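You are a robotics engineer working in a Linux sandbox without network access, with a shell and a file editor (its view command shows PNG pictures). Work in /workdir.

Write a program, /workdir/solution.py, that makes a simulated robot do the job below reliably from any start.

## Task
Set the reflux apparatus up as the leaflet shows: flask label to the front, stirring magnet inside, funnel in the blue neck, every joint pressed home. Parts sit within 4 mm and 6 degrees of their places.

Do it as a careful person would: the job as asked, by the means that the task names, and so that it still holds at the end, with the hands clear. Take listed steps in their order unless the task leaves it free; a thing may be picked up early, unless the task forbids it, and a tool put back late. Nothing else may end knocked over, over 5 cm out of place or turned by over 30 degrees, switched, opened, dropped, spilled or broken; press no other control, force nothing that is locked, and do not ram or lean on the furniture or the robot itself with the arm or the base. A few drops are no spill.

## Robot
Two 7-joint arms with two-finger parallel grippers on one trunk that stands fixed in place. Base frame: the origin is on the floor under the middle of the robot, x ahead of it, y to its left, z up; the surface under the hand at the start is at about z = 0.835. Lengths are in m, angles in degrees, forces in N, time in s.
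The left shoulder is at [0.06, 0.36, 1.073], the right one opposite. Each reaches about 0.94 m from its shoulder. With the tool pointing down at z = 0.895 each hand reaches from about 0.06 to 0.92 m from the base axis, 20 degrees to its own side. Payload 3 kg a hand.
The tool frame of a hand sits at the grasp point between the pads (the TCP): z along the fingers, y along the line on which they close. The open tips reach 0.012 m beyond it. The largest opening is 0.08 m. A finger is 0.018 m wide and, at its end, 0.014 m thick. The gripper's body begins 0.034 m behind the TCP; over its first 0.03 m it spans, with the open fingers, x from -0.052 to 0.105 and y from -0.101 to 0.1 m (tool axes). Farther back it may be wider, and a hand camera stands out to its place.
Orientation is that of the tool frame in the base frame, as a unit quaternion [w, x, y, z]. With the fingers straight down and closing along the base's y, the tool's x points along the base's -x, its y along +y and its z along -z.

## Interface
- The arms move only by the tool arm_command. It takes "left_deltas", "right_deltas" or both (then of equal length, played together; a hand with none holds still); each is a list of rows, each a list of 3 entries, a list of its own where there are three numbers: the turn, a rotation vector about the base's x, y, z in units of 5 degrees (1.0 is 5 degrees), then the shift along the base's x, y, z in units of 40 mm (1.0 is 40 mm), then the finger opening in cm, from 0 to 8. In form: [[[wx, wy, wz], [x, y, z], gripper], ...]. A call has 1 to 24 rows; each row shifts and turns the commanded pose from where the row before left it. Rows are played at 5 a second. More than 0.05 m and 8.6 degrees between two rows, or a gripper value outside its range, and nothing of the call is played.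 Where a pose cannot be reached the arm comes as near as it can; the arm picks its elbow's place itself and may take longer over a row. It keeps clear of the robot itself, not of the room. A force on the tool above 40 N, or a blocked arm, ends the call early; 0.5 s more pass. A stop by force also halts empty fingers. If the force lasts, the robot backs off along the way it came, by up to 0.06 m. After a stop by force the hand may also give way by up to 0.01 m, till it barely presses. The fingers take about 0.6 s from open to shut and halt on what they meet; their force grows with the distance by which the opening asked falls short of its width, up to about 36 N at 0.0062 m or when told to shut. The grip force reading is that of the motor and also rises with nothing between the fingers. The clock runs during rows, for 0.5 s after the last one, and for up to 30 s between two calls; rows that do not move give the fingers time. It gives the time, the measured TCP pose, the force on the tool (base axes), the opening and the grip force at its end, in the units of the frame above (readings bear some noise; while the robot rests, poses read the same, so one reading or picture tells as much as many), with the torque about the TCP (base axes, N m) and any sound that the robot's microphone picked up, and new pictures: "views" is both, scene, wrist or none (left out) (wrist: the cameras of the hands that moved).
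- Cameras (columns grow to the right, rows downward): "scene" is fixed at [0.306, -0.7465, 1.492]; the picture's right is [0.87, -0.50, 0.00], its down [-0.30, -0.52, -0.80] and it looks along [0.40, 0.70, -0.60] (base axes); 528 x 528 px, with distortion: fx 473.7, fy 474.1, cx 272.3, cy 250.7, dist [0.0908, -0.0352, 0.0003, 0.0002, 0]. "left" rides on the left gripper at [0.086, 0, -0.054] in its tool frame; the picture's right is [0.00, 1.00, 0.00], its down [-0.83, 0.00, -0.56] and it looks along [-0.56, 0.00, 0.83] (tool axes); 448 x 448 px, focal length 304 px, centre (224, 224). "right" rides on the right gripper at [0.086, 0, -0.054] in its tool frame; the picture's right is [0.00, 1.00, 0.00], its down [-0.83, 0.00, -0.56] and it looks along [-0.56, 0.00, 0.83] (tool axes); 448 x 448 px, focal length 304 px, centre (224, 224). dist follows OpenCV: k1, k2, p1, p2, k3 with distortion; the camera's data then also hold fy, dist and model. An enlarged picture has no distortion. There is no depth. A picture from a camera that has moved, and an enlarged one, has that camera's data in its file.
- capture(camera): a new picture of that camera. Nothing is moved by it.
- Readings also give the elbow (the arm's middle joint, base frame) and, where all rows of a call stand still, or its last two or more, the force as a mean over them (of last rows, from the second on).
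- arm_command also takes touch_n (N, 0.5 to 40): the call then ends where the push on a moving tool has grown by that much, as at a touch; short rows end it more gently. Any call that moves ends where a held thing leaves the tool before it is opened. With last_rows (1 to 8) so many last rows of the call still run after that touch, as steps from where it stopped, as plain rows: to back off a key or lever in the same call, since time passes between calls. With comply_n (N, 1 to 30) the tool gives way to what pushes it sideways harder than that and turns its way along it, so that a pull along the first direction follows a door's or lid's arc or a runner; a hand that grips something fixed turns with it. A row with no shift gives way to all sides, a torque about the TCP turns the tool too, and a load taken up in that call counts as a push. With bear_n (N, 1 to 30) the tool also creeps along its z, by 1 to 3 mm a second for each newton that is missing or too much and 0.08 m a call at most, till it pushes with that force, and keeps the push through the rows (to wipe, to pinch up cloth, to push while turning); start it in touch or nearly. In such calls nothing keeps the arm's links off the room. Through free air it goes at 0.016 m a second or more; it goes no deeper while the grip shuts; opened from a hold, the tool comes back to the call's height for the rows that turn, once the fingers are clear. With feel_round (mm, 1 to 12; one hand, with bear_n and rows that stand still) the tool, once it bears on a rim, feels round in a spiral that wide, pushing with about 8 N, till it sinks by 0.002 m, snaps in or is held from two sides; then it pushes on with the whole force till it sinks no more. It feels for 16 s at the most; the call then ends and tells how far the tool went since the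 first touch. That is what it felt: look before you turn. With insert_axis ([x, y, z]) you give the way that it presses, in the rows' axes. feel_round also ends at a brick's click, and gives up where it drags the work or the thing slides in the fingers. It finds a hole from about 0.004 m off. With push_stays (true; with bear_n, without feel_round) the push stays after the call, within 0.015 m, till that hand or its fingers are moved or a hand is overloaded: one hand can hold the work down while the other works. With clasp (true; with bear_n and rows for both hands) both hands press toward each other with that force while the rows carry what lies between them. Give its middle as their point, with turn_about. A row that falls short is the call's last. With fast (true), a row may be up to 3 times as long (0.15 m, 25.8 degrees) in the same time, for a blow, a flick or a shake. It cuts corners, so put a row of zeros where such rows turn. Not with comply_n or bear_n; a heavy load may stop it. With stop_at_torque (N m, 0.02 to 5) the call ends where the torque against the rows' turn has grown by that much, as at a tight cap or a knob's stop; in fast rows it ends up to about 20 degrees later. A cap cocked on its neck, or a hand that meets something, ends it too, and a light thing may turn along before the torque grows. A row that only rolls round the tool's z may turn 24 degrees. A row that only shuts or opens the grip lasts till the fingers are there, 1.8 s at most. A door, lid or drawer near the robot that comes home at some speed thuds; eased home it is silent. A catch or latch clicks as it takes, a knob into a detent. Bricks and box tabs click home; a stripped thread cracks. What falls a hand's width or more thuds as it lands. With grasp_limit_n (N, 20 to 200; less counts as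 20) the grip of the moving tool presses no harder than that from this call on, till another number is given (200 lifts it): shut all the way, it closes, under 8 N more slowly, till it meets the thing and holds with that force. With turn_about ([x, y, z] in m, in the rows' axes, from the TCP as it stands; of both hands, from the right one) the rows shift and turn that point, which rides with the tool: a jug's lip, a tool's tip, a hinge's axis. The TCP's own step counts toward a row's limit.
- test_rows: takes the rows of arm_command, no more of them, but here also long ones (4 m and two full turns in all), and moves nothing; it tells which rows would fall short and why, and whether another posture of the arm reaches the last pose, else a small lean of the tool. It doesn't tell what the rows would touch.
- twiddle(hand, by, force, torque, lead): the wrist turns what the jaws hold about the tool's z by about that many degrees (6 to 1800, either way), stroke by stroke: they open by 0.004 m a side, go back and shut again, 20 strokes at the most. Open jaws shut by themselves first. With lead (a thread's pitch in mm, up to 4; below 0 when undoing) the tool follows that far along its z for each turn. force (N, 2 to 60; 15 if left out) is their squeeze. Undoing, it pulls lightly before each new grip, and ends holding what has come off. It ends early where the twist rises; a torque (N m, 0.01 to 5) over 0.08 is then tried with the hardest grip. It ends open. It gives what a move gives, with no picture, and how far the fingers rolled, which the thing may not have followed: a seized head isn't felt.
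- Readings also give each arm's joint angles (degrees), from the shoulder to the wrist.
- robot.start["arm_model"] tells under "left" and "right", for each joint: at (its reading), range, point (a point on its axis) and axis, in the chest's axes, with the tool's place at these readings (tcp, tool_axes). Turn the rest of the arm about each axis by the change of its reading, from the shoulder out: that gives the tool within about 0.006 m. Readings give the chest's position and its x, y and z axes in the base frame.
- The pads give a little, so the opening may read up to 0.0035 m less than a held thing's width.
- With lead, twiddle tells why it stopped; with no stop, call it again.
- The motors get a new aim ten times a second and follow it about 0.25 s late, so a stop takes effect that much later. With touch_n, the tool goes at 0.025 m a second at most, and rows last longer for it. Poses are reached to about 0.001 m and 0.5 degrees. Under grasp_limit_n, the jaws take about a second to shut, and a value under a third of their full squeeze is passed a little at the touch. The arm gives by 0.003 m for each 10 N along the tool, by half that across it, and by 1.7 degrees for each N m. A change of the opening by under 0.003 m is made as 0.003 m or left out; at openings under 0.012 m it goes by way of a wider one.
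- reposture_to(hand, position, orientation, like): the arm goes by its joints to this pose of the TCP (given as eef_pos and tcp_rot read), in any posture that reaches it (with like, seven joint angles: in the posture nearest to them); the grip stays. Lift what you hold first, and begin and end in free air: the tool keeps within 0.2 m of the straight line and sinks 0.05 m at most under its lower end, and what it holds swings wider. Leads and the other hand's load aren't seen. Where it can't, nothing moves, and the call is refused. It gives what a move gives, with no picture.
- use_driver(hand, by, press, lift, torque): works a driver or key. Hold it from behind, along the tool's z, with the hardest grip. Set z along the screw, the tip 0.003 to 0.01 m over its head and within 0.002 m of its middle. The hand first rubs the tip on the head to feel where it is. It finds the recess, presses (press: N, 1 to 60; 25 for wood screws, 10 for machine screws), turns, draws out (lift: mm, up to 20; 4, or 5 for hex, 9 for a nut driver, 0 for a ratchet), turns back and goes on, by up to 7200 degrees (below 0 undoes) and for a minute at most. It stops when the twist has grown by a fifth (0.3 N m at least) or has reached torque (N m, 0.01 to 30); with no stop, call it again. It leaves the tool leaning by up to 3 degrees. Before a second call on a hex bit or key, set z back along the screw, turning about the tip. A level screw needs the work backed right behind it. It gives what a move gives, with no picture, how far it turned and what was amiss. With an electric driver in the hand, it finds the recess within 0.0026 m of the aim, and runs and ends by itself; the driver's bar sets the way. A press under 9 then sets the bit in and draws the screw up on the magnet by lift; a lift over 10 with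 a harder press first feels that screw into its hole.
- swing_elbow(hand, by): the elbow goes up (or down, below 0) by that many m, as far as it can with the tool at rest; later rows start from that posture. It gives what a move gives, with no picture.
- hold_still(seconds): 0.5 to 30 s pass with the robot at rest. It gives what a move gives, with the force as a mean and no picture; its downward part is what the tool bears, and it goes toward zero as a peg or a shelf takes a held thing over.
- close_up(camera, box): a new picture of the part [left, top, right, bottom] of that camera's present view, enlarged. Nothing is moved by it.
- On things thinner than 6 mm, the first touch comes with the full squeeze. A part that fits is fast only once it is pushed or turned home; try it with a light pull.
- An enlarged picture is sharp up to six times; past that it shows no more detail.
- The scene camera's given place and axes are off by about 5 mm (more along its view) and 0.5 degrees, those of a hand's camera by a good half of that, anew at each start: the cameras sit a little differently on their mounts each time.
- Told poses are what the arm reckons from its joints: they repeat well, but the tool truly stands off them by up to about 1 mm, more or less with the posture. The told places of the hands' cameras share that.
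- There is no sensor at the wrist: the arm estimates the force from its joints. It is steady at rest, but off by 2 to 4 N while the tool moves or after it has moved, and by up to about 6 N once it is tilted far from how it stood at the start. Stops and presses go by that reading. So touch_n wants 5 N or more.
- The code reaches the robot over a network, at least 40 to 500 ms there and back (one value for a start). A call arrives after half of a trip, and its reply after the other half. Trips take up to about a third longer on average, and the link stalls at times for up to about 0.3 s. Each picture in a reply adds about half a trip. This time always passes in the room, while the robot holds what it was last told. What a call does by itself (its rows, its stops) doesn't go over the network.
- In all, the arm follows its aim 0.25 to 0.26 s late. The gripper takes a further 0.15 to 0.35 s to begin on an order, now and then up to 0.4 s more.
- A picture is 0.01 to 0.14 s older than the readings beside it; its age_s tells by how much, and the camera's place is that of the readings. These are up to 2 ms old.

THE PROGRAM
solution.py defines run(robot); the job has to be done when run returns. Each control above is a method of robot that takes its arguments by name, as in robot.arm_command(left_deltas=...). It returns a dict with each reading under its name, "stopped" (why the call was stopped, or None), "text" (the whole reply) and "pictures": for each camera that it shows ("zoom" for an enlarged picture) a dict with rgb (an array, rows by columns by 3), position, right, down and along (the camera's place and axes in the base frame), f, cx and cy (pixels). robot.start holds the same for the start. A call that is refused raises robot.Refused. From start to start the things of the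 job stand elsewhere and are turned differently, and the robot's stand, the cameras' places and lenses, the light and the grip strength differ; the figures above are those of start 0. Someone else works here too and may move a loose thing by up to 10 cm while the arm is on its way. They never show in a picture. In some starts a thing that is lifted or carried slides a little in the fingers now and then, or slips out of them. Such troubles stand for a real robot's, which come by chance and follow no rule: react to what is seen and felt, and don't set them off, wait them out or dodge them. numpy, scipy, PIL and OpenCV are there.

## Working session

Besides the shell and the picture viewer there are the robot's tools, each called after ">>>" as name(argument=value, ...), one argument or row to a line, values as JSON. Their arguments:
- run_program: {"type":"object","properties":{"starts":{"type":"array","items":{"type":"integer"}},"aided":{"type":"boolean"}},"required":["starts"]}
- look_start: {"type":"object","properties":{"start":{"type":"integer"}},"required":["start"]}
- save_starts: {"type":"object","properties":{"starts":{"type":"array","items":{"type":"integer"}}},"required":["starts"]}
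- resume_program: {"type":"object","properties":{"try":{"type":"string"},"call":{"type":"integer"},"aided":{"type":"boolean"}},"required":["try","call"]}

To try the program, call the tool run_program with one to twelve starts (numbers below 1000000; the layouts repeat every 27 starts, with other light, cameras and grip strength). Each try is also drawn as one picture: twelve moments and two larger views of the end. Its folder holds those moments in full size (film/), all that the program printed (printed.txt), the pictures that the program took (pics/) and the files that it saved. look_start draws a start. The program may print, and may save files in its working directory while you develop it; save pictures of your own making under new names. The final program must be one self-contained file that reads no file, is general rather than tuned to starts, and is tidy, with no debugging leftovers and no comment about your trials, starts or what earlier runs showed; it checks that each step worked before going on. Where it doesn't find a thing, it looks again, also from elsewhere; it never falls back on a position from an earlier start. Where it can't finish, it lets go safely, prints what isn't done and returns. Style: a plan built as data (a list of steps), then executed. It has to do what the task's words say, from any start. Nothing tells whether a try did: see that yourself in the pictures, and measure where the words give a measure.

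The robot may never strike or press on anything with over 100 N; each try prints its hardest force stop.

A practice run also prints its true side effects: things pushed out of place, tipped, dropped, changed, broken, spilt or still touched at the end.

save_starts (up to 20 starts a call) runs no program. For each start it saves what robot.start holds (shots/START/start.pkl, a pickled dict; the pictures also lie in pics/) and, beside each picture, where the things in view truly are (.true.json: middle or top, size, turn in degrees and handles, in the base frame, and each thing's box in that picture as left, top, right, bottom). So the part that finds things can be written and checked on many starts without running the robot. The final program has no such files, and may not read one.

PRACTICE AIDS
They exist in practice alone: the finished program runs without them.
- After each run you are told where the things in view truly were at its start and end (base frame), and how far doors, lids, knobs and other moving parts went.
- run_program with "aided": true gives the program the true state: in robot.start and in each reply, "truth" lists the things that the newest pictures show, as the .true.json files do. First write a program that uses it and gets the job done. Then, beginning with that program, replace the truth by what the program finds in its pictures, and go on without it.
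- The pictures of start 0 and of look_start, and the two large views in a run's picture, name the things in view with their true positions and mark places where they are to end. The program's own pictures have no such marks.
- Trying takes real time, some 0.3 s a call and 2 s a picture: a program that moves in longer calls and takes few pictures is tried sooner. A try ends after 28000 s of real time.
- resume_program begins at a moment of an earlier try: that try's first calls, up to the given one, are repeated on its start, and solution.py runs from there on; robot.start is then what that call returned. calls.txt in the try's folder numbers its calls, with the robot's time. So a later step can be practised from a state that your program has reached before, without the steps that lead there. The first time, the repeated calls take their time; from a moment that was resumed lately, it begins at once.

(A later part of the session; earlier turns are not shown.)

View /tmp/m.png

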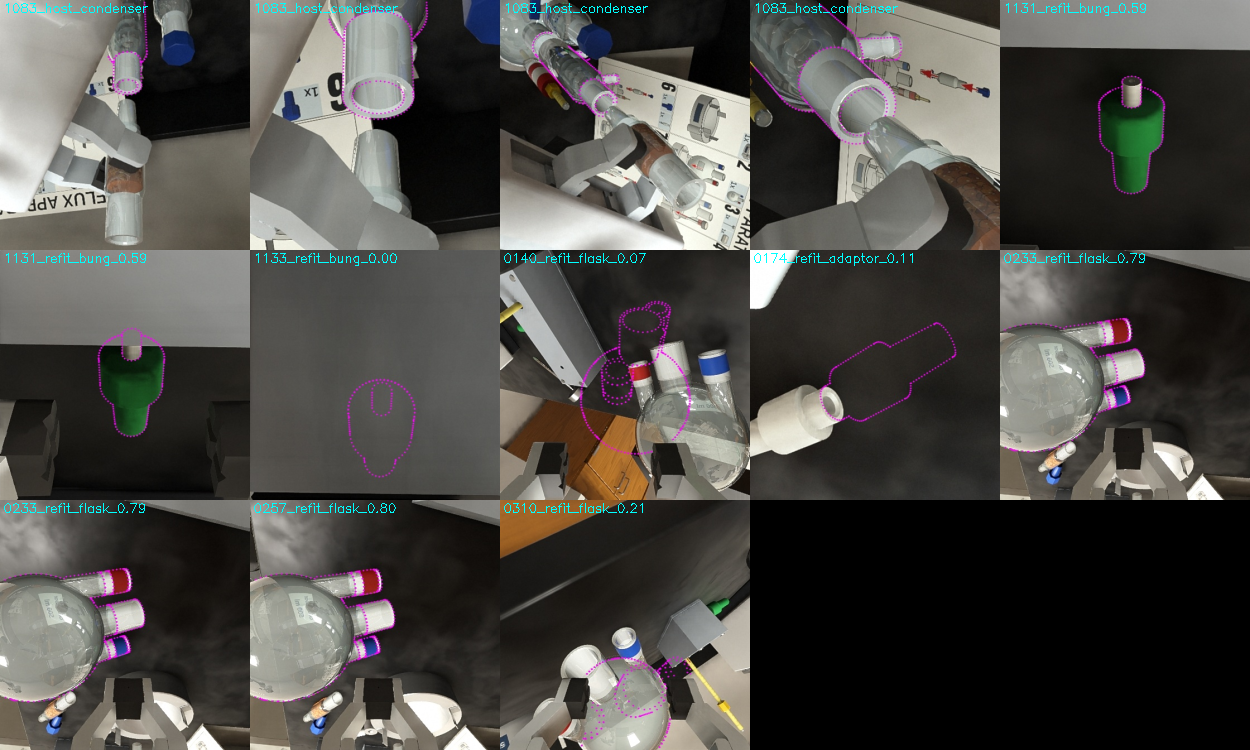

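```bash
cd /workdir && wc -l src/*.py exp/tail.py && cat src/a_geom.py src/b_parts.py
```

```text
   290 src/a_geom.py
   207 src/b_parts.py
   265 src/c_fit.py
   416 src/d_find.py
   122 src/e_arm.py
   101 src/f_world.py
   407 src/g_plan.py
   157 src/h_rig.py
   237 src/i_bench.py
   425 src/j_job.py
    95 exp/tail.py
  2722 total
import collections
import contextlib
import copy
import functools
import itertools

import cv2
import numpy as np
from scipy import ndimage
from scipy.optimize import least_squares
from scipy.spatial import cKDTree
from scipy.spatial.transform import Rotation

# ---------------------------------------------------------------- frames

MM = 0.001
TABLE = 0.835
EX, EY, EZ = np.eye(3)
DOWN = np.diag([-1.0, 1.0, -1.0])
HANDS = ("left", "right")
OTHER = {"left": "right", "right": "left"}
SIDE = {"left": 1.0, "right": -1.0}


def unit(v):
    v = np.asarray(v, float)
    return v / np.maximum(np.linalg.norm(v, axis=-1, keepdims=True), 1e-12)


def dot(a, b):
    return (a * b).sum(-1)


def turn(axis, degrees):
    """The rotation matrix, or a stack of them for an array of angles."""
    cross = np.cross(np.eye(3), unit(axis))
    angle = np.radians(np.asarray(degrees, float))[..., None, None]
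    return np.eye(3) + np.sin(angle) * cross + (1 - np.cos(angle)) * (cross @ cross)


def rotvec(R):
    return Rotation.from_matrix(R).as_rotvec()


def frame(R=np.eye(3), p=np.zeros(3)):
    """A 4 x 4 frame, or a stack of them."""
    R, p = np.asarray(R, float), np.asarray(p, float)
    T = np.zeros(np.broadcast_shapes(R.shape[:-2], p.shape[:-1]) + (4, 4))
    T[..., :3, :3], T[..., :3, 3], T[..., 3, 3] = R, p, 1.0
    return T


def inverse(T):
    R = np.swapaxes(T[..., :3, :3], -1, -2)
    return frame(R, -(R @ T[..., :3, 3:])[..., 0])


def apply(T, points):
    """Points of a frame in its parent's axes; for a stack of frames, one set for each."""
    points = np.asarray(points, float)
    moved = points @ np.swapaxes(T[..., :3, :3], -1, -2)
    return moved + (T[..., :3, 3] if points.ndim == 1 else T[..., None, :3, 3])


def shifted(T, offset):
    return frame(T[..., :3, :3], T[..., :3, 3] + offset)


def backed(T, distance):
    """A tool frame drawn back along its fingers."""
    return shifted(T, -distance * T[..., :3, 2])


def turned_about(T, R, point):
    return frame(R, point - R @ point) @ T


def axes_from(z, x_hint=EX):
    """A rotation with this z axis, its x axis as near to the hint as can be."""
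    z = unit(z)
    x = x_hint - z * (z @ x_hint)
    if np.linalg.norm(x) < 1e-6:
        x = np.cross(z, EY if abs(z[1]) < 0.9 else EZ)
    x = unit(x)
    return np.stack([x, np.cross(z, x), z], 1)


def angle_between(a, b):
    return float(np.degrees(np.arccos(np.clip(unit(a) @ unit(b), -1, 1))))


def angle_about(axis, a, b):
    """The turn (degrees) about a unit axis that takes the direction a toward b."""
    return np.degrees(np.arctan2(dot(np.cross(a, b), axis), dot(a, b) - dot(a, axis) * dot(b, axis)))


def heading(v):
    return float(np.degrees(np.arctan2(v[1], v[0])))


def wrap(degrees, period=360.0):
    return (degrees + period / 2) % period - period / 2


def separation(A, B):
    """Distance (m) and angle (degrees) between two frames."""
    return (float(np.linalg.norm(A[:3, 3] - B[:3, 3])),
            float(np.degrees(np.linalg.norm(rotvec(A[:3, :3].T @ B[:3, :3])))))


def blend(A, B, share):
    """The frame that lies this share of the straight way from A to B."""
    R = Rotation.from_rotvec(share * rotvec(B[:3, :3] @ A[:3, :3].T)).as_matrix()
    return frame(R @ A[:3, :3], A[:3, 3] + share * (B[:3, 3] - A[:3, 3]))


# ---------------------------------------------------------------- shapes

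NOTHING, WHITE, GLASS, BLUE, GREEN, RED, YELLOW, ORANGE, STEEL, GREY, BLACK, NAVY = range(12)
COLOURS = np.array([[45, 45, 45], [215, 215, 210], [120, 125, 125], [25, 70, 170], [30, 150, 60],
                    [190, 30, 25], [220, 190, 40], [175, 115, 70], [165, 160, 158], [150, 155, 160],
                    [25, 25, 25], [25, 45, 75]], float)


class Shape:
    """A rigid thing made of cone frustums and boxes, with lines marked on it. Sizes are given in mm."""

    def __init__(self):
        self.cones = np.zeros((0, 10))
        self.boxes = []
        self.marks = np.zeros((0, 14))
        self.hollow = None
        self._skin = {}

    def lathe(self, profile, base=(0, 0, 0), axis=EZ):
        """Add a turned body; the profile is a list of (z0, z1, r0, r1, material)."""
        axis = unit(axis)
        for z0, z1, r0, r1, material in profile:
            start = (np.asarray(base, float) + axis * z0) * MM
            self.cones = np.vstack([self.cones, [*start, *axis, (z1 - z0) * MM, r0 * MM, r1 * MM, material]])
        return self

    def box(self, low, high, material, R=np.eye(3), base=(0, 0, 0)):
        low, high = np.asarray(low, float), np.asarray(high, float)
        self.boxes.append((frame(R, (R @ (low + high) / 2 + base) * MM), abs(high - low) / 2 * MM, material))
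        return self

    def bore(self, profile, base=(0, 0, 0)):
        """Hollow out a turned body. It counts for distances, not for what is seen."""
        self.hollow = (self.hollow or Shape()).lathe([(*row, NOTHING) for row in profile], base)
        return self

    def mark(self, start, end, face, inward, inside, outside):
        """Add a border between two materials on a face; inward points to the first material."""
        self.marks = np.vstack([self.marks, [*np.multiply(start, MM), *np.multiply(end, MM),
                                             *unit(face), *unit(inward), inside, outside]])
        return self

    def ring(self, centre, radius, inside, outside, face=EZ):
        R = axes_from(face)
        a = np.linspace(0, 2 * np.pi, 49)
        spokes = np.outer(np.cos(a), R[:, 0]) + np.outer(np.sin(a), R[:, 1])
        rim = np.asarray(centre, float) + spokes * radius * 1.0014
        for k in range(48):
            self.mark(rim[k], rim[k + 1], face, -spokes[k] - spokes[k + 1], inside, outside)
        return self

    def border(self, corners, inside, outside, face=EZ):
        for start, end in zip(corners, np.roll(corners, -1, 0)):
            self.mark(start, end, face, np.mean(corners, 0) - (start + end) / 2, inside, outside)
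        return self

    def cast(self, origin, rays, shrink=0.0):
        """Distance to the first surface along each unit ray, and its material."""
        hits, materials = [np.full((len(rays), 1), 9.0)], [[NOTHING]]
        with np.errstate(all="ignore"):
            if len(self.cones):
                axis, length = self.cones[:, 3:6], self.cones[:, 6]
                slope = (self.cones[:, 8] - self.cones[:, 7]) / length
                o = origin - self.cones[:, :3]
                oz, dz = (o * axis).sum(1), rays @ axis.T
                radius = self.cones[:, 7] - shrink * np.hypot(1, slope) + slope * oz
                a = 1 - dz * dz * (1 + slope * slope)
                b = rays @ o.T - dz * (oz + slope * radius)
                c = (o * o).sum(1) - oz * oz - radius * radius
                t = (-b - np.sqrt(b * b - a * c)) / a
                z = oz + t * dz
                t = np.where((z >= shrink) & (z <= length - shrink) & (t > 0), t, 9.0)
                cap = (np.where(dz > 0, shrink, length - shrink) - oz) / dz
                hits.append(np.minimum(t, np.where(((a * cap + 2 * b) * cap + c <= 0) & (cap > 0), cap, 9.0)))
                materials.append(self.cones[:, 9])
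            for T, half, material in self.boxes:
                o, d = (origin - T[:3, 3]) @ T[:3, :3], rays @ T[:3, :3]
                middle, reach = -o / d, (half - shrink) / abs(d)
                near, far = (middle - reach).max(1), (middle + reach).min(1)
                hits.append(np.where((near <= far) & (near > 0), near, 9.0)[:, None])
                materials.append([material])
        hits = np.hstack(hits)
        return hits.min(1), np.concatenate(materials).astype(int)[hits.argmin(1)]

    def distance(self, points):
        """Signed distance of points from the shape."""
        best, line = np.full(len(points), 9.0), None
        for cone in self.cones:
            axis, (length, r0, r1) = cone[3:6], cone[6:9]
            if line is None or axis @ line[3:6] < 0.999 or np.linalg.norm(np.cross(cone[:3] - line[:3], axis)) > 1e-6:
                line, d = cone, points - cone[:3]
                height = d @ axis
                radial = np.sqrt(np.maximum(np.einsum("ij,ij->i", d, d) - height * height, 0))
            z = height - (cone[:3] - line[:3]) @ axis
            across = radial - r0 - (r1 - r0) / length * np.clip(z, 0, length)
            along = abs(z - length / 2) - length / 2
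            outside = np.sqrt(np.maximum(across, 0) ** 2 + np.maximum(along, 0) ** 2)
            best = np.minimum(best, np.where(outside > 0, outside, across))
        for T, half, _ in self.boxes:
            q = abs((points - T[:3, 3]) @ T[:3, :3]) - half
            best = np.minimum(best, np.linalg.norm(np.maximum(q, 0), axis=1) + np.minimum(q.max(1), 0))
        return np.maximum(best, -self.hollow.distance(points)) if self.hollow else best

    def bounds(self):
        """The low and the high corner of a box round the shape."""
        corners = [apply(T, half * sign) for T, half, _ in self.boxes for sign in itertools.product((1, -1), repeat=3)]
        for cone, sign in itertools.product(self.cones, (1, -1)):
            spread = sign * np.sqrt(np.maximum(1 - cone[3:6] ** 2, 0))
            corners += [cone[:3] + cone[7] * spread, cone[:3] + cone[6] * cone[3:6] + cone[8] * spread]
        return np.min(corners, 0), np.max(corners, 0)

    @property
    def middle(self):
        return (self.bounds[0] + self.bounds[1]) / 2

    @property
    def extent(self):
        return float(np.linalg.norm(self.bounds[1] - self.bounds[0]) / 2)

    def skin(self, step=0.003):
        """Points that cover the surface."""
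        if step not in self._skin:
            points = []
            for cone in self.cones:
                R, (length, r0, r1) = axes_from(cone[3:6]), cone[6:9]
                rows = [(s * length, r0 + s * (r1 - r0))
                        for s in np.linspace(0, 1, 2 + int(np.hypot(length, r1 - r0) / step))]
                rows += [(z, r) for z, rim in ((0, r0), (length, r1)) for r in np.arange(0, rim, step)]
                for z, r in rows:
                    a = np.linspace(0, 2 * np.pi, 4 * (1 + int(1.6 * r / step)), endpoint=False)
                    points.append(np.c_[r * np.cos(a), r * np.sin(a), np.full(len(a), z)] @ R.T + cone[:3])
            for T, half, _ in self.boxes:
                ticks = [np.linspace(-h, h, 2 + int(2 * h / step)) for h in half]
                for k in range(3):
                    face = ticks[:k] + [ticks[k][[0, -1]]] + ticks[k + 1:]
                    points.append(apply(T, np.stack(np.meshgrid(*face), -1).reshape(-1, 3)))
            points = np.unique(np.vstack(points).round(6), axis=0)
            self._skin[step] = points[self.distance(points) > -0.5 * MM]
        return self._skin[step]

    def outline(self, eye, step):
        """Points and tangents of all the lines that may show as edges from this eye."""
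        lines, points, tangents = [], [], []
        for cone in self.cones:
            base, axis, (length, r0, r1) = cone[:3], cone[3:6], cone[6:9]
            R = axes_from(axis, eye - base)
            e = (eye - base) @ R
            cos = (r0 + (r1 - r0) / length * e[2]) / max(e[0], 1e-9)
            if abs(cos) < 1:
                for sign in (1, -1):
                    spoke = R @ [cos, sign * np.sqrt(1 - cos * cos), 0]
                    lines.append((base + r0 * spoke, base + r1 * spoke + length * axis))
            for z, r in ((0, r0), (length, r1)):
                a = np.linspace(0, 2 * np.pi, max(6, int(2 * np.pi * r / step)), endpoint=False)
                points.append(base + z * axis + r * (np.outer(np.cos(a), R[:, 0]) + np.outer(np.sin(a), R[:, 1])))
                tangents.append(np.outer(-np.sin(a), R[:, 0]) + np.outer(np.cos(a), R[:, 1]))
        for T, half, _ in self.boxes:
            for k, a, b in itertools.product(range(3), (1, -1), (1, -1)):
                lines.append(apply(T, [half * np.insert([a, b], k, end) for end in (1, -1)]))
        for start, end in lines:
            n = max(1, int(round(np.linalg.norm(end - start) / step)))
            points.append(start + np.outer((np.arange(n) + 0.5) / n, end - start))
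            tangents.append(np.tile(unit(end - start), (n, 1)))
        return np.vstack(points + [np.zeros((0, 3))]), np.vstack(tangents + [np.zeros((0, 3))])

    def marked(self, eye, step):
        """Points on the marks that face this eye, each with the row of its mark."""
        marks = self.marks[(unit(eye - self.marks[:, :3]) * self.marks[:, 6:9]).sum(1) > 0.2]
        run = np.r_[0, np.cumsum(np.linalg.norm(marks[:, 3:6] - marks[:, :3], axis=1))]
        at = np.arange(step / 2, run[-1], step)
        k = np.searchsorted(run, at) - 1
        marks = marks[k]
        return marks[:, :3] + unit(marks[:, 3:6] - marks[:, :3]) * (at - run[k])[:, None], marks


# ---------------------------------------------------------------- the parts, the room and the hands

class Part:
    """A part of the apparatus. Its z axis points up and its x axis to the front when it is in place.

    host, seat: the part that takes it and its origin there; dip: how far it goes in;
    period: the turn after which it looks the same (0 for round); lying: the tilts of its axis on the counter;
    grips: (point, radius) of the round places to take it by; spare: more such places, good only for moving it;
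    anchors: (material, points) to search from.
    """

    def __init__(self, shape, host=None, seat=(0, 0, 0), dip=21, period=0, lying=(90,), grips=(), spare=(), anchors=()):
        self.shape, self.host, self.period, self.lying = shape, host, period, lying
        self.seat, self.dip = frame(p=np.multiply(seat, MM)), dip * MM
        self.grips, self.spare = ([(np.multiply(point, MM), radius * MM) for point, radius in places]
                                  for places in (grips, spare))
        self.anchors = [(material, np.reshape(points, (-1, 3)) * MM) for material, points in anchors]


def on_axis(radius, *heights):
    return [((0, 0, z), radius) for z in heights]


def small_cone(material):
    return 0, 21, 5.8, 7.0, material


def with_socket(shape, top, base=(0, 0)):
    return shape.ring((*base, top), 7.3, GLASS, WHITE)


def block_shape():
    shape = Shape().lathe([(0, 34.5, 68, 68, NOTHING), (34.5, 35.5, 68, 68, WHITE)]).ring((0, 0, 35.5), 50.2, GREY, WHITE)
    shape.lathe([(0, 36, 11.2, 11.2, NOTHING), (36, 37, 11.2, 11.2, WHITE)], (57.9, 52.2, 0))
    for angle in (45, 135, 225, 315):
        shape.box((52, -6.5, 35), (54, 6.5, 58), NOTHING, turn(EZ, angle))
    return shape.bore([(7, 18, 29, 41.4), (18, 28, 41.4, 47.5), (28, 36, 47.5, 50.3), (36, 80, 50.3, 50.3)])


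def flask_shape():
    arc = np.radians(np.linspace(-56.8, 73, 12))
    z, r = 43.5 + 52 * np.sin(arc), 52 * np.cos(arc)
    shape = Shape().lathe([(z[k], z[k + 1], r[k], r[k + 1], GLASS) for k in range(11)])
    shape.lathe([(93, 106, 15, 15, GLASS), (106, 135.5, 15, 15, WHITE)]).ring((0, 0, 135.5), 13.0, GLASS, WHITE)
    for y, band in ((-38, BLUE), (38, RED)):
        shape.lathe([(70, 98.5, 9.9, 9.9, GLASS), (98.5, 105.7, 9.9, 9.9, WHITE), (105.7, 119.7, 10.1, 10.1, band),
                     (119.7, 122.7, 9.9, 9.9, WHITE)], (0, y, 0))
        with_socket(shape, 122.7, (0, y))
    return shape


def funnel_shape():
    shape = Shape().lathe([small_cone(WHITE), (21, 24, 9.3, 9.3, GLASS), (24, 28, 9.3, 5, GLASS), (28, 49, 5, 5, GLASS),
                           (49, 62, 5, 15, GLASS), (62, 107, 15, 15, GLASS), (107, 115, 15, 10, GLASS),
                           (115, 139, 10, 10, WHITE)])
    shape.lathe([(-12, 12, 4.5, 4.5, WHITE)], (0, 0, 38.5), EX)
    return with_socket(shape.box((12, -10, 36.2), (20, 10, 40.8), BLUE), 139)


def condenser_shape():
    shape = Shape().lathe([(0, 26.5, 10.4, 11.75, WHITE), (26.5, 29, 14.3, 14.3, GLASS), (29, 34, 14.3, 8.7, GLASS),
                           (34, 40, 8.7, 8.7, GLASS), (40, 48, 8.7, 14.9, GLASS), (48, 135, 14.9, 14.9, GLASS),
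                           (135, 143, 14.9, 10, GLASS), (143, 167, 10, 10, WHITE)])
    for z in (60, 123):
        shape.lathe([(14, 33, 3.7, 3.7, WHITE)], (0, 0, z), -EX)
    return with_socket(shape, 167)


def stopper_shape():
    shape = Shape().lathe([small_cone(BLUE)])
    for angle in (22.5, 67.5, 112.5, 157.5):
        shape.box((-11.1, -4.6, 21), (11.1, 4.6, 35), BLUE, turn(EZ, angle))
    return shape


def thermometer_shape():
    shape = Shape().lathe([(0, 3, 1.3, 3, RED), (3, 7.5, 3, 3.1, RED), (7.5, 171.5, 3.2, 3.2, YELLOW),
                           (171.5, 173, 3.2, 1.5, GLASS)])
    for angle in (30, 90, 150):
        shape.box((-6, -3.46, 128), (6, 3.46, 139.5), YELLOW, turn(EZ, angle))
    return shape


def sleeve_shape():
    shape = Shape().lathe([(0, 18.4, 10.2, 10.2, RED)])
    return shape.ring((0, 0, 16.3), 3.5, BLACK, RED).ring((0, 0, 0), 6.9, BLACK, RED, -EZ)


def drying_tube_shape():
    return with_socket(Shape().lathe([
        (0, 20.5, 5.8, 7, WHITE), (20.5, 23.5, 9.5, 9.5, GLASS), (23.5, 27, 9.5, 5, GLASS), (27, 33.5, 5, 12, GLASS),
        (33.5, 61, 11.8, 11.8, ORANGE), (61, 67, 12, 10, GLASS), (67, 91, 10.1, 10.1, WHITE)]), 91)


def bung_shape():
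    return Shape().lathe([small_cone(GREEN), (21, 34, 10.5, 10.5, GREEN), (34, 35, 10.5, 9.5, GREEN), (35, 43, 3, 3, WHITE)])


def adaptor_shape():
    shape = Shape().lathe([small_cone(WHITE), (21, 39, 10.3, 10.3, WHITE), (39, 47, 6.6, 6.6, WHITE)])
    return shape.ring((0, 0, 47), 3.6, GLASS, WHITE)


def dial_shape():
    shape = Shape().lathe([(0, 3, 0.5, 2, STEEL), (3, 80, 2, 2, STEEL), (80, 83, 3, 16, STEEL), (83, 94, 16, 16, STEEL)])
    return shape.ring((0, 0, 94), 14.5, WHITE, STEEL)


def magnet_shape():
    return Shape().lathe([(-9.4, -7.2, 3, 5.2, WHITE), (-7.2, 7.2, 5.2, 5.2, WHITE), (7.2, 9.4, 5.2, 3, WHITE)])


def along(*heights):
    return np.outer(heights, EZ)


# In the order of the search: what is easiest to tell comes first.
PARTS = {
    "block": Part(block_shape(), period=360),
    "flask": Part(flask_shape(), "block", (0, 0, 8), 36, 360, (92,),
                  grips=on_axis(15, 124, 130) + [((0, y, 112), 10) for y in (-38, 38)],
                  anchors=[(RED, (0, 38, 113)), (BLUE, (0, -38, 113))]),
    "drying tube": Part(drying_tube_shape(), "condenser", (0, 0, 146),
                        grips=on_axis(12, 48) + on_axis(10, 81), spare=on_axis(6.4, 9), anchors=[(ORANGE, along(47))]),
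    "thermometer": Part(thermometer_shape(), "sleeve", (0, 0, -109.6), 128, 60, (92,),
                        grips=on_axis(3.2, 153, 161), spare=on_axis(3.2, 45, 75, 105),
                        anchors=[(YELLOW, along(*range(44, 170, 10)))]),
    "bung": Part(bung_shape(), "drying tube", (0, 0, 70), lying=(77, 90),
                 grips=on_axis(10.5, 28, 31.5, 35), spare=on_axis(6.4, 9), anchors=[(GREEN, along(26))]),
    "stopper": Part(stopper_shape(), "funnel", (0, 0, 118), period=45, lying=(73, 90),
                    grips=on_axis(11.6, 28, 31.5, 35), spare=on_axis(6.4, 9), anchors=[(BLUE, along(26))]),
    "sleeve": Part(sleeve_shape(), "adaptor", (0, 0, 39), 8, grips=on_axis(10.2, 10, 13.5), anchors=[(RED, along(9))]),
    "condenser": Part(condenser_shape(), "flask", (0, 0, 109), 26.5, 360,
                      grips=on_axis(14.9, 77, 92, 107) + on_axis(10, 157), spare=on_axis(11.1, 13),
                      anchors=[(GLASS, along(*range(10, 160, 12)))]),
    "funnel": Part(funnel_shape(), "flask", (0, -38, 101.3), period=360,
                   grips=on_axis(15, 75, 95) + on_axis(10, 129), spare=on_axis(6.4, 9),
                   anchors=[(GLASS, along(*range(58, 135, 10))), (BLUE, (16, 0, 38.5))]),
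    "adaptor": Part(adaptor_shape(), "flask", (0, 38, 101.3),
                    grips=on_axis(10.3, 31.5, 35), spare=on_axis(6.4, 9), anchors=[(WHITE, along(20, 29))]),
    "dial": Part(dial_shape(), "block", (57.9, 52.2, 4), 33, lying=(92,),
                 grips=on_axis(16, 88.5, 91), spare=on_axis(2, 30, 50, 68), anchors=[(STEEL, along(*range(16, 92, 8)))]),
    "magnet": Part(magnet_shape(), "flask", (0, 0, 148), 0, grips=on_axis(5, 0), anchors=[(WHITE, along(0))]),
}

# The room's frame has its origin on the counter under the middle of the long rack.
RACKS = (((0, 0), (22, 130), 28), ((110, 0), (30, 120), 33), ((110, 590), (70, 22), 50))
RACK_HOLES = ([(0, y, 7.2, 28) for y in (-100, -50, 0, 50, 100)]
              + [(110, -80, 7.2, 33), (110, 0, 12, 33), (110, 80, 7.2, 33), (151, 591, 3.6, 50), (70, 591, 2.4, 50)])
COUNTER_FRONT, COUNTER_END = -87 * MM, -206 * MM


def racks_shape():
    shape = Shape()
    for (x, y), (a, b), height in RACKS:
        shape.box((x - a, y - b, 0), (x + a, y + b, height), NOTHING)
        shape.border(np.array([(x - a, y - b, height), (x + a, y - b, height), (x + a, y + b, height),
                               (x - a, y + b, height)], float), GREY, NOTHING)
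    for x, y, radius, height in RACK_HOLES:
        shape.bore([(3, height + 20, radius, radius)], (x, y, 0))
    return shape


def leaflet_shape():
    lean = turn(EY, 35)
    shape = Shape().box((0, -210, 0), (4, 210, 322), NOTHING, lean, (-95, 0, 3))
    corners = np.array([(0, -210, 0), (0, 210, 0), (0, 210, 322), (0, -210, 322)]) @ lean.T + (-95, 0, 3)
    return shape.border(corners, WHITE, NOTHING, -lean[:, 0])


FURNITURE = {
    "counter": Shape().box((COUNTER_FRONT / MM, COUNTER_END / MM, -835), (600, 1500, 0), NOTHING),
    "racks": racks_shape(),
    "balance": Shape().box((50, 745, 0), (360, 1045, 170), NOTHING),
    "shelf": Shape().box((235, -260, 470), (600, 1500, 560), NOTHING).box((560, -600, 0), (700, 1500, 900), NOTHING),
}
LEAFLET = leaflet_shape()

MOUNT = frame(axes_from([-0.5626, 0, 0.8267], EY), [0.086, 0, -0.054])
PAD, TIP = 3 * MM, 12 * MM
PALM = [((-21, -101, -50), (21, 101, -34)), ((-26, -101, -70), (26, 101, -50)), ((-32, -101, -104), (32, 101, -70)),
        ((-52, -18, -84), (-20, 18, -47)), ((28, -8, -108), (72, 8, -76)), ((-26, -92, -155), (26, 92, -112))]
CAMERA_BOX = ((73, -14, -86), (113, 14, -49))
FINGER = [((-8.7, 0, -6), (8.7, 14.4, 11)), ((-6, 0, 11), (6, 14, 12)), ((-10, 0, -34), (10, 14.4, -6)),
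          ((-10.5, 14.4, -34), (10.5, 26.5, -21))]
FINGER_LINES = [((8.5, 9.45, -4), (8.5, 9.45, 8), EX, -EY, BLACK, GREY),
                ((-7.5, 8.04, -5.65), (7.5, 8.04, -5.65), (0.5, 0, -1), EZ, BLACK, GREY),
                ((8.5, 14.25, -4), (8.5, 14.25, 8), EX, -EY, GREY, NOTHING),
                ((8.5, 0, 9.85), (8.5, 8, 9.85), EX, -EZ, BLACK, NOTHING)]


@functools.cache
def hand_shape(opening_mm, body=True):
    """The gripper in its tool frame, or its fingers alone."""
    shape = Shape()
    for (low, high), side in itertools.product(FINGER, (1, -1)):
        shape.box(np.add(low, (0, opening_mm / 2, 0)) * (1, side, 1),
                  np.add(high, (0, opening_mm / 2, 0)) * (1, side, 1), NOTHING)
    for side in (1, -1):
        shape.box((-10, 0, -19), (10, -10 * side, 0), NOTHING, turn(EX, 35 * side), (0, side * (opening_mm / 2 + 15.7), -5.5))
    if body:
        for low, high in [*PALM, CAMERA_BOX]:
            shape.box(low, high, NOTHING)
        shape.lathe([(-240, -104, 46, 46, NOTHING)])
    return shape
```

```bash
cd /workdir && cat src/j_job.py
```

```text
# ---------------------------------------------------------------- the job

GATE = 15 * MM
TOUCH, PRESS = 8.0, 27.0
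UNLOCKED = ("block", "dial", "magnet")
SOFT = ("sleeve", "bung")
HOPS = np.vstack([np.zeros(3), turn(EZ, [0, 180, 60, 240, 120, 300]) @ EX * 1.2 * MM])


def seat_in(world, name):
    """Where a part belongs; for the magnet, where it is let go."""
    front = world.pose("block" if name in ("flask", "dial") else "flask")[:3, 0]
    return frame(axes_from(EZ, front) @ turn(EX, 90 * (name == "magnet")),
                 apply(world.pose(PARTS[name].host), PARTS[name].seat[:3, 3]))


class Job(Bench):
    """The handling of the parts."""

    def __init__(self, robot):
        super().__init__(robot)
        self.site = None

    def creep(self, hand, goal, slack):
        """Move gently to a pose. Gives whether the tool came within the slack of it before it touched anything."""
        reply = self.rig.move(hand, goal, 0.01, touch_n=TOUCH)
        return not reply["stopped"] or separation(self.rig.tool(hand), goal)[0] < slack

    def descend(self, hand, name, goal, slack=4 * MM):
        """Creep from the present pose to one at a part; where something is in the way, go back."""
        start = self.rig.aim[hand]
        if not self.creep(hand, goal, slack):
            self.rig.move(hand, start)
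            self.lost.add(name)
            raise Trouble(f"something is in the way at the {name}")

    def take(self, name, hold):
        """Pick a part up."""
        hand, before = hold.hand, self.world.pose(name)
        self.park(OTHER[hand])
        self.rig.grip(hand, hold.opening)
        self.go(hand, shifted(hold.tool, hold.away), hold.q)
        views = self.confirm(hand, name)
        for share in (0.45, 0):
            T = self.world.pose(name)
            tool = carried(name, before, T) @ hold.tool
            grasp = only(inverse(T) @ tool, hold.width)
            hover = shifted(tool, hold.away)
            if angle_between(before[:3, 2], T[:3, 2]) > 30 or not self.planner.holds(
                    name, T, grasp, self.world, hold.rise, [hand], -0.3 * MM):
                self.rig.move(hand, shifted(hold.tool, hold.away))
                raise Replan
            if share:
                if separation(hover, self.rig.aim[hand])[0] > 2 * MM:
                    self.rig.move(hand, hover)
                self.rig.move(hand, shifted(tool, share * hold.away), rest=1)
                self.confirm(hand, name, earlier=views)
        self.descend(hand, name, tool)
        try:
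            self.confirm(hand, name, 1.5 * MM)
            if np.linalg.norm(apply(inverse(self.world.pose(name)) @ T, PARTS[name].shape.middle) - PARTS[name].shape.middle) > 5 * MM:
                raise Trouble(f"the {name} has moved")
            width = self.rig.grip(hand, 0, grasp_limit_n=200)
            if not 1.5 * MM < width < hold.width + 4 * MM:
                self.lost.add(name)
                raise Trouble(f"the fingers missed the {name}")
        except Trouble:
            self.rig.grip(hand, hold.opening)
            self.rig.move(hand, hover)
            raise
        self.held = Held(hand, name, squeezed(inverse(T) @ self.rig.tool(hand)), width + 2 * MM)
        del self.world.things[name]
        self.rig.move(hand, shifted(self.rig.aim[hand], hold.rise * EZ), 0.01, rest=1)
        self.check_grip()
        if name not in SOFT:
            self.fit_held([self.look_at(hand, name, self.held_pose())])

    def check_grip(self):
        """See that the held part is still between the fingers; else it is lost."""
        if self.held and self.rig.width(self.held.hand) < 0.5 * self.held.width - 1.5 * MM + 1.5 * MM * (self.held.width < 0.01):
            name, T = self.held.name, self.held_pose()
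            self.held = None
            self.world.put(name, shifted(T, (TABLE - apply(T, PARTS[name].shape.skin(0.008))[:, 2].min()) * EZ))
            self.lost.add(name)
            raise Trouble(f"the {name} has slipped out of the fingers")

    def let_go(self, hold, T):
        """Open the fingers at a part's new pose and draw the hand away."""
        hand, name = self.held.hand, self.held.name
        self.rig.relax(hand)
        self.rig.grip(hand, hold.opening)
        self.held = None
        self.world.put(name, T)
        self.rig.move(hand, shifted(self.rig.aim[hand], hold.away), 0.01)

    def ways_to(self, T, rise):
        """The ways to bring the held part to a pose, or to one that is like it."""
        hand, name, grasp, width = self.held
        return self.planner.holds(name, T, as_held(name, grasp, width), self.world, rise, [hand], -0.5 * MM)

    def put_down(self, spot=None, zones=()):
        """Lay the held part on the counter: at this pose if it can be, else wherever there is room."""
        hand, name = self.held.hand, self.held.name
        self.park(OTHER[hand])
        spots = [pose for pose, _ in self.planner.spots(name, self.held_pose(), self.world.joined(dict(zones)), [hand])]
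        for T in spots if spot is None else [spot, *spots]:
            for hold in self.ways_to(shifted(T, 1.5 * MM * EZ), 0.05)[:1]:
                self.go(hand, shifted(hold.tool, 0.05 * EZ), hold.q)
                self.check_grip()
                self.creep(hand, shifted(hold.tool, -1.5 * MM * EZ), 0)
                self.let_go(hold, T)
                with contextlib.suppress(Trouble):
                    self.confirm(hand, name, 5 * MM)
                return self.find_lost()
        raise Trouble(f"there is no room to put the {name} down")

    def nudge(self, name, stroke):
        """Press the shut fingertips on a lying part and slide it along."""
        hand, first = stroke.hand, stroke.tools[0]
        self.park(OTHER[hand])
        self.rig.grip(hand, 0)
        self.go(hand, backed(first, HOVER), stroke.q)
        before = self.world.pose(name)
        self.confirm(hand, name)
        T = self.world.pose(name)
        if angle_between(before[:3, 2], T[:3, 2]) > 8:
            raise Replan
        offset = (self.middle(name) - apply(before, PARTS[name].shape.middle)) * (1, 1, 0)
        self.rig.move(hand, backed(shifted(first, offset), 0.03))
        self.descend(hand, name, shifted(first, offset), 8 * MM)
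        offset[2] = max(self.rig.aim[hand][2, 3] - first[2, 3], 0) - 4 * MM
        for tool in corners(stroke.tools):
            if self.rig.move(hand, shifted(tool, offset), 0.008, touch_n=15)["stopped"]:
                break
        self.world.put(name, frame(p=offset * (1, 1, 0)) @ tool @ inverse(first) @ before)
        self.rig.move(hand, backed(self.rig.aim[hand], HOVER), 0.01)
        with contextlib.suppress(Trouble):
            self.confirm(hand, name, 5 * MM)
        self.find_lost()

    def future(self, name):
        """The world as it will be when it is a part's turn."""
        world = self.world.plus("block", self.world.pose("block") if self.site is None else self.site)
        for other in itertools.takewhile(lambda part: part != name, ORDER):
            if other not in self.tower:
                world.put(other, seat_in(world, other))
        return world

    def fetch(self, name, aside=False, zones=(), waiting=()):
        """Take a part in a grasp that suits its seat, or just move it aside, to a free spot outside of the zones.

        A part that the fingers cannot get at is slid into the open, or its neighbours are moved away.
        """
        for _ in range(10):
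            with contextlib.suppress(Replan):
                T, future = upright_roll(name, self.world.pose(name)), self.future(name)
                seats = self.planner.holds(name, seat_in(future, name), grasps_of(name), future, PARTS[name].dip + GATE)
                picks = self.planner.picks(name, T, self.world)
                pair = None if aside else best_pair(picks, seats)
                if pair and pair[0].cost + pair[1].cost < 2.6:
                    return self.take(name, pair[0])
                if not picks and abs(T[2, 2]) < 0.7 and name not in ("flask", "dial"):
                    stroke = self.planner.nudge(name, T, self.world)
                    if stroke and stroke.worth > 1:
                        self.nudge(name, stroke)
                        continue
                picks = picks or self.planner.picks(name, T, self.world, grasps_of(name, True))
                cost, hold, spot = self.planner.relay(name, T, picks, seats, self.world, future, dict(zones))
                if pair and pair[0].cost + pair[1].cost < cost + 1.5:
                    return self.take(name, pair[0])
                if hold is None:
                    self.make_room(name, zones, waiting)
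                    continue
                self.take(name, hold)
                self.put_down(spot, zones)
                if aside:
                    return
        raise Trouble(f"the {name} cannot be taken in a fitting grasp")

    def make_room(self, name, zones, waiting):
        """Move the neighbour that hems a part in most, or else slide the part as far as it goes."""
        top = self.middle(name) + np.outer([0, 0.05, 0.1], EZ)
        gaps = {other: self.world.only(other).clearance(top, np.array([0.03, 0.08, 0.08]), 0.1)
                for other in self.loose() if other not in (name, *waiting)}
        if gaps and min(gaps.values()) < 0.05 and len(waiting) < 2:
            zones = {**dict(zones), "round the " + name: (Balls(top[:1], np.array([0.12])), np.eye(4))}
            return self.fetch(min(gaps, key=gaps.get), True, zones, (*waiting, name))
        stroke = self.planner.nudge(name, self.world.pose(name), self.world)
        if stroke is None:
            raise Trouble(f"the fingers cannot get at the {name}")
        self.nudge(name, stroke)

    def seat_for_held(self):
        """The held part's seat, turned as near to how it is held as its symmetry allows."""
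        name, now = self.held.name, self.held_pose()
        seat, period = seat_in(self.world, name), PARTS[name].period
        roll = angle_about(seat[:3, 2], seat[:3, 0], now[:3, 0])
        return seat @ frame(turn(EZ, roll - wrap(roll, period) if period else roll))

    def line_up(self, name):
        """Bring the held part over its host, and set it right by the other hand's camera. Gives its hold at the seat."""
        hand, rise = self.held.hand, PARTS[name].dip + GATE
        ways = self.ways_to(seat_in(self.world, name), rise)
        if not ways:
            self.put_down()
            raise Replan
        hold = ways[0]
        self.park(OTHER[hand])
        self.go(hand, shifted(hold.tool, rise * EZ), hold.q)
        self.check_grip()
        self.rig.grip(OTHER[hand], OPEN)
        for stations in self.stations(name, self.held_pose(), self.mouth(name)):
            with contextlib.suppress(NoWay):
                for _ in range(4):
                    if not self.observe(name, stations, self.mouth(name)):
                        break
                    stations.reverse()
                    seat = self.seat_for_held()
                    ways = self.planner.holds(name, seat, only(self.held.grasp, self.held.width), self.world, rise, [hand], -MM)
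                    distance, angle = separation(self.held_pose(), shifted(seat, rise * EZ))
                    if not ways or angle > 25:
                        raise Replan
                    hold = ways[0]
                    self.rig.move(hand, shifted(hold.tool, rise * EZ), 0.01, rest=1)
                    if distance < 4 * MM and angle < 3:
                        return hold
        return hold

    def mouth(self, name):
        """The middle of the opening that takes a part."""
        return seat_in(self.world, name)[:3, 3] + (PARTS[name].dip - 0.012 * (name == "magnet")) * EZ

    def open_joints(self):
        """How many of the tower's joints have not snapped home, or have popped since."""
        return sum(name not in UNLOCKED for name in self.tower) - self.rig.locked

    def insert(self, hold):
        """Find the mouth with the held part's tip, and lower it to its seat. Gives the load that the tool bears idle."""
        hand, name = self.held.hand, self.held.name
        gate, dip = self.rig.aim[hand], PARTS[name].dip
        for hop in HOPS:
            self.rig.sink(hand, shifted(hold.tool, hop + (dip + 2 * MM) * EZ), inverse(self.held.grasp)[:3, 3])
            idle, stalls = self.rig.load(hand), 0
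            for _ in range(12):
                left = self.rig.tool(hand)[2, 3] - hold.tool[2, 3]
                if left < 2.5 * MM or stalls > 2 * (left < dip - 3 * MM):
                    break
                drop = left - MM if left < 0.012 else min(left - 6 * MM, 0.04)
                stalls += bool(self.rig.give_way(hand, idle, drop, touch_n=TOUCH)["stopped"])
                self.check_grip()
            if left < 4.5 * MM:
                return idle
            if left < dip - 3 * MM:
                break
        self.rig.move(hand, gate, 0.01)
        raise Trouble(f"the {name} does not go into the {PARTS[name].host}")

    def press(self, hand, home, idle, joints):
        """Push straight down, harder and harder, till so many joints are locked."""
        for _ in range(2):
            for _ in range(16):
                push, left = (self.rig.load(hand) - idle)[0, 2], self.rig.tool(hand)[2, 3] - home[2, 3]
                if self.rig.locked >= joints or push > PRESS or left < -4 * MM:
                    break
                if self.rig.give_way(hand, idle, 2 * MM)["stopped"]:
                    break
            self.rig.relax(hand)

    def install(self, name):
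        """Fetch a part and press it home in its host."""
        if not self.held:
            self.fetch(name)
        hand, hold = self.held.hand, self.line_up(name)
        idle = self.insert(hold)
        if name not in UNLOCKED:
            self.press(hand, hold.tool, idle, self.rig.locked + self.open_joints() + 1)
        self.let_go(hold, shifted(self.seat_for_held(), -0.14 * EZ * (name == "magnet")))
        self.tower.append(name)

    def secure(self):
        """While a joint is open, take hold of the topmost part over each neck and press it again."""
        for name in ("thermometer", "stopper", "bung") * 2:
            if self.open_joints() <= 0:
                return
            T = self.world.pose(name)
            for hold in self.planner.holds(name, T, grasps_of(name), self.world, 0)[:1]:
                hand = hold.hand
                self.park(OTHER[hand])
                self.rig.grip(hand, hold.opening)
                self.go(hand, shifted(hold.tool, hold.away), hold.q)
                if self.creep(hand, shifted(hold.tool, 8 * MM * EZ), 0):
                    self.rig.sink(hand, hold.tool, np.zeros(3))
                    idle = self.rig.load(hand)
                    self.rig.grip(hand, 0, grasp_limit_n=200)
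                    self.press(hand, hold.tool, idle, self.rig.locked + self.open_joints())
                    self.rig.grip(hand, hold.opening)
                self.rig.move(hand, shifted(hold.tool, hold.away), 0.01)

    def block_goal(self):
        """The place for the block, its front toward the robot, for which the fewest parts have to be moved first.

        Gives its pose, the zones to keep free and the parts that lie in its way or that the tower would hem in.
        """
        start, room = self.world.pose("block")[:3, 3], self.world.pose("racks")[:3, 3]
        order = [name for name in ORDER if name in self.loose()]
        picks = {name: self.planner.picks(name, self.world.pose(name), self.world.without("block", *order[:k]))
                 for k, name in enumerate(order)}
        options = []
        for X, Y in grid(0.01, 0.15, 0.24, 0.37, 0.02):
            goal = frame(turn(EZ, 180), room + (X, Y, 0))
            lane = np.linspace(start, goal[:3, 3], 12) + 0.02 * EZ
            zones = {"lane": (Balls(lane, np.r_[np.full(11, 0.095), 0.11]), np.eye(4))}
            tower, blockers = World().plus("block", goal), []
            for name in ORDER:
                if name in picks:
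                    skin = apply(self.world.pose(name), PARTS[name].shape.skin(0.008))
                    roomy = np.linalg.norm(skin - lane[-1], axis=1).min() > 0.17
                    if World(zones).clearance(skin) < 0 or not (self.planner.any_free(picks[name], tower) if picks[name] else roomy):
                        blockers.append(name)
                tower.put(name, seat_in(tower, name))
            tight = self.world.only("racks", "leaflet").clearance(lane[3:], 0.075) < 0
            options.append((len(blockers) + 5 * tight + 8 * abs(goal[0, 3] - 0.68) + 4 * abs(goal[1, 3]), goal, zones, blockers))
        return min(options, key=lambda option: option[0])[1:]

    def set_up(self, name):
        """Clear the way, and drag the block by its rim to where both hands can work on it."""
        self.site, zones, blockers = self.block_goal()
        for blocker in blockers:
            self.fetch(blocker, True, zones)
        for _ in range(6):
            distance, angle = separation(self.world.pose(name), self.site)
            if distance < 0.02 and angle < 2.5:
                self.site = None
                return
            with contextlib.suppress(Replan):
                self.drag(name, self.planner.haul(self.world.pose(name), self.site, self.world))
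        raise Trouble("the block does not come to its place")

    def drag(self, name, stroke):
        if stroke is None:
            raise Trouble("the block cannot be moved")
        hand, before = stroke.hand, self.world.pose(name)
        self.park(OTHER[hand])
        self.rig.grip(hand, RIM_OPENING)
        self.go(hand, backed(stroke.tools[0], HOVER), stroke.q)
        self.confirm(hand, name)
        if separation(before, self.world.pose(name))[0] > 4 * MM:
            raise Replan
        self.descend(hand, name, stroke.tools[0])
        try:
            self.confirm(hand, name)
            if not 0.012 < self.rig.grip(hand, 0, grasp_limit_n=28) < 0.03:
                self.lost.add(name)
                raise Trouble("the fingers missed the block's rim")
            for tool in stroke.tools[[0, -1]]:
                self.rig.move(hand, shifted(tool, -3 * MM * EZ), 0.015)
            moved = self.rig.tool(hand) @ inverse(stroke.tools[0]) @ before
            self.put(name, frame(axes_from(EZ, moved[:3, 0]), (*moved[:2, 3], before[2, 3])))
        finally:
            self.rig.relax(hand)
            self.rig.grip(hand, RIM_OPENING)
            self.rig.move(hand, backed(self.rig.aim[hand], HOVER))
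        self.confirm(hand, name, 5 * MM)

    def attempt(self, step):
        """Carry a step out, starting over after each trouble. Gives the last trouble if it was not done."""
        for _ in range(8):
            try:
                self.check_grip()
                if self.held and self.held.name != step.part:
                    self.put_down()
                if step.part:
                    self.find(step.part)
                return step.action(self, *filter(None, [step.part]))
            except Trouble as trouble:
                last = trouble
        return last

    def withdraw(self):
        """Put down what is held, and take the hands away."""
        with contextlib.suppress(Trouble):
            self.check_grip()
            if self.held:
                self.put_down()
        if self.held:
            hand = self.held.hand
            self.creep(hand, shifted(self.rig.aim[hand], (TABLE - self.rig.aim[hand][2, 3]) * EZ), 0)
            self.rig.grip(hand, self.held.width + WIDE)
            self.rig.move(hand, backed(self.rig.aim[hand], HOVER), 0.01)
            self.held = None
        for hand in HANDS:
            with contextlib.suppress(Trouble):
                self.park(hand)


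Step = collections.namedtuple("Step", "text action part")
PLAN = [
    Step("find the parts", Job.survey, None),
    Step("set the heating block up", Job.set_up, "block"),
    Step("flask into the block, label to the front", Job.install, "flask"),
    Step("dial thermometer into the block's well", Job.install, "dial"),
    Step("stirring magnet into the flask", Job.install, "magnet"),
    Step("adaptor into the red neck", Job.install, "adaptor"),
    Step("sleeve onto the adaptor", Job.install, "sleeve"),
    Step("stem thermometer through the sleeve", Job.install, "thermometer"),
    Step("funnel into the blue neck", Job.install, "funnel"),
    Step("stopper into the funnel", Job.install, "stopper"),
    Step("condenser into the middle neck", Job.install, "condenser"),
    Step("drying tube onto the condenser", Job.install, "drying tube"),
    Step("bung into the drying tube", Job.install, "bung"),
    Step("every joint pressed home", Job.secure, None),
]
ORDER = [step.part for step in PLAN if step.action is Job.install]


def run(robot):
    job = Job(robot)
    for k, step in enumerate(PLAN):
        trouble = job.attempt(step)
        if trouble:
            print(f"Not done, because {trouble}: " + "; ".join(step.text for step in PLAN[k:]))
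            break
    job.withdraw()
```

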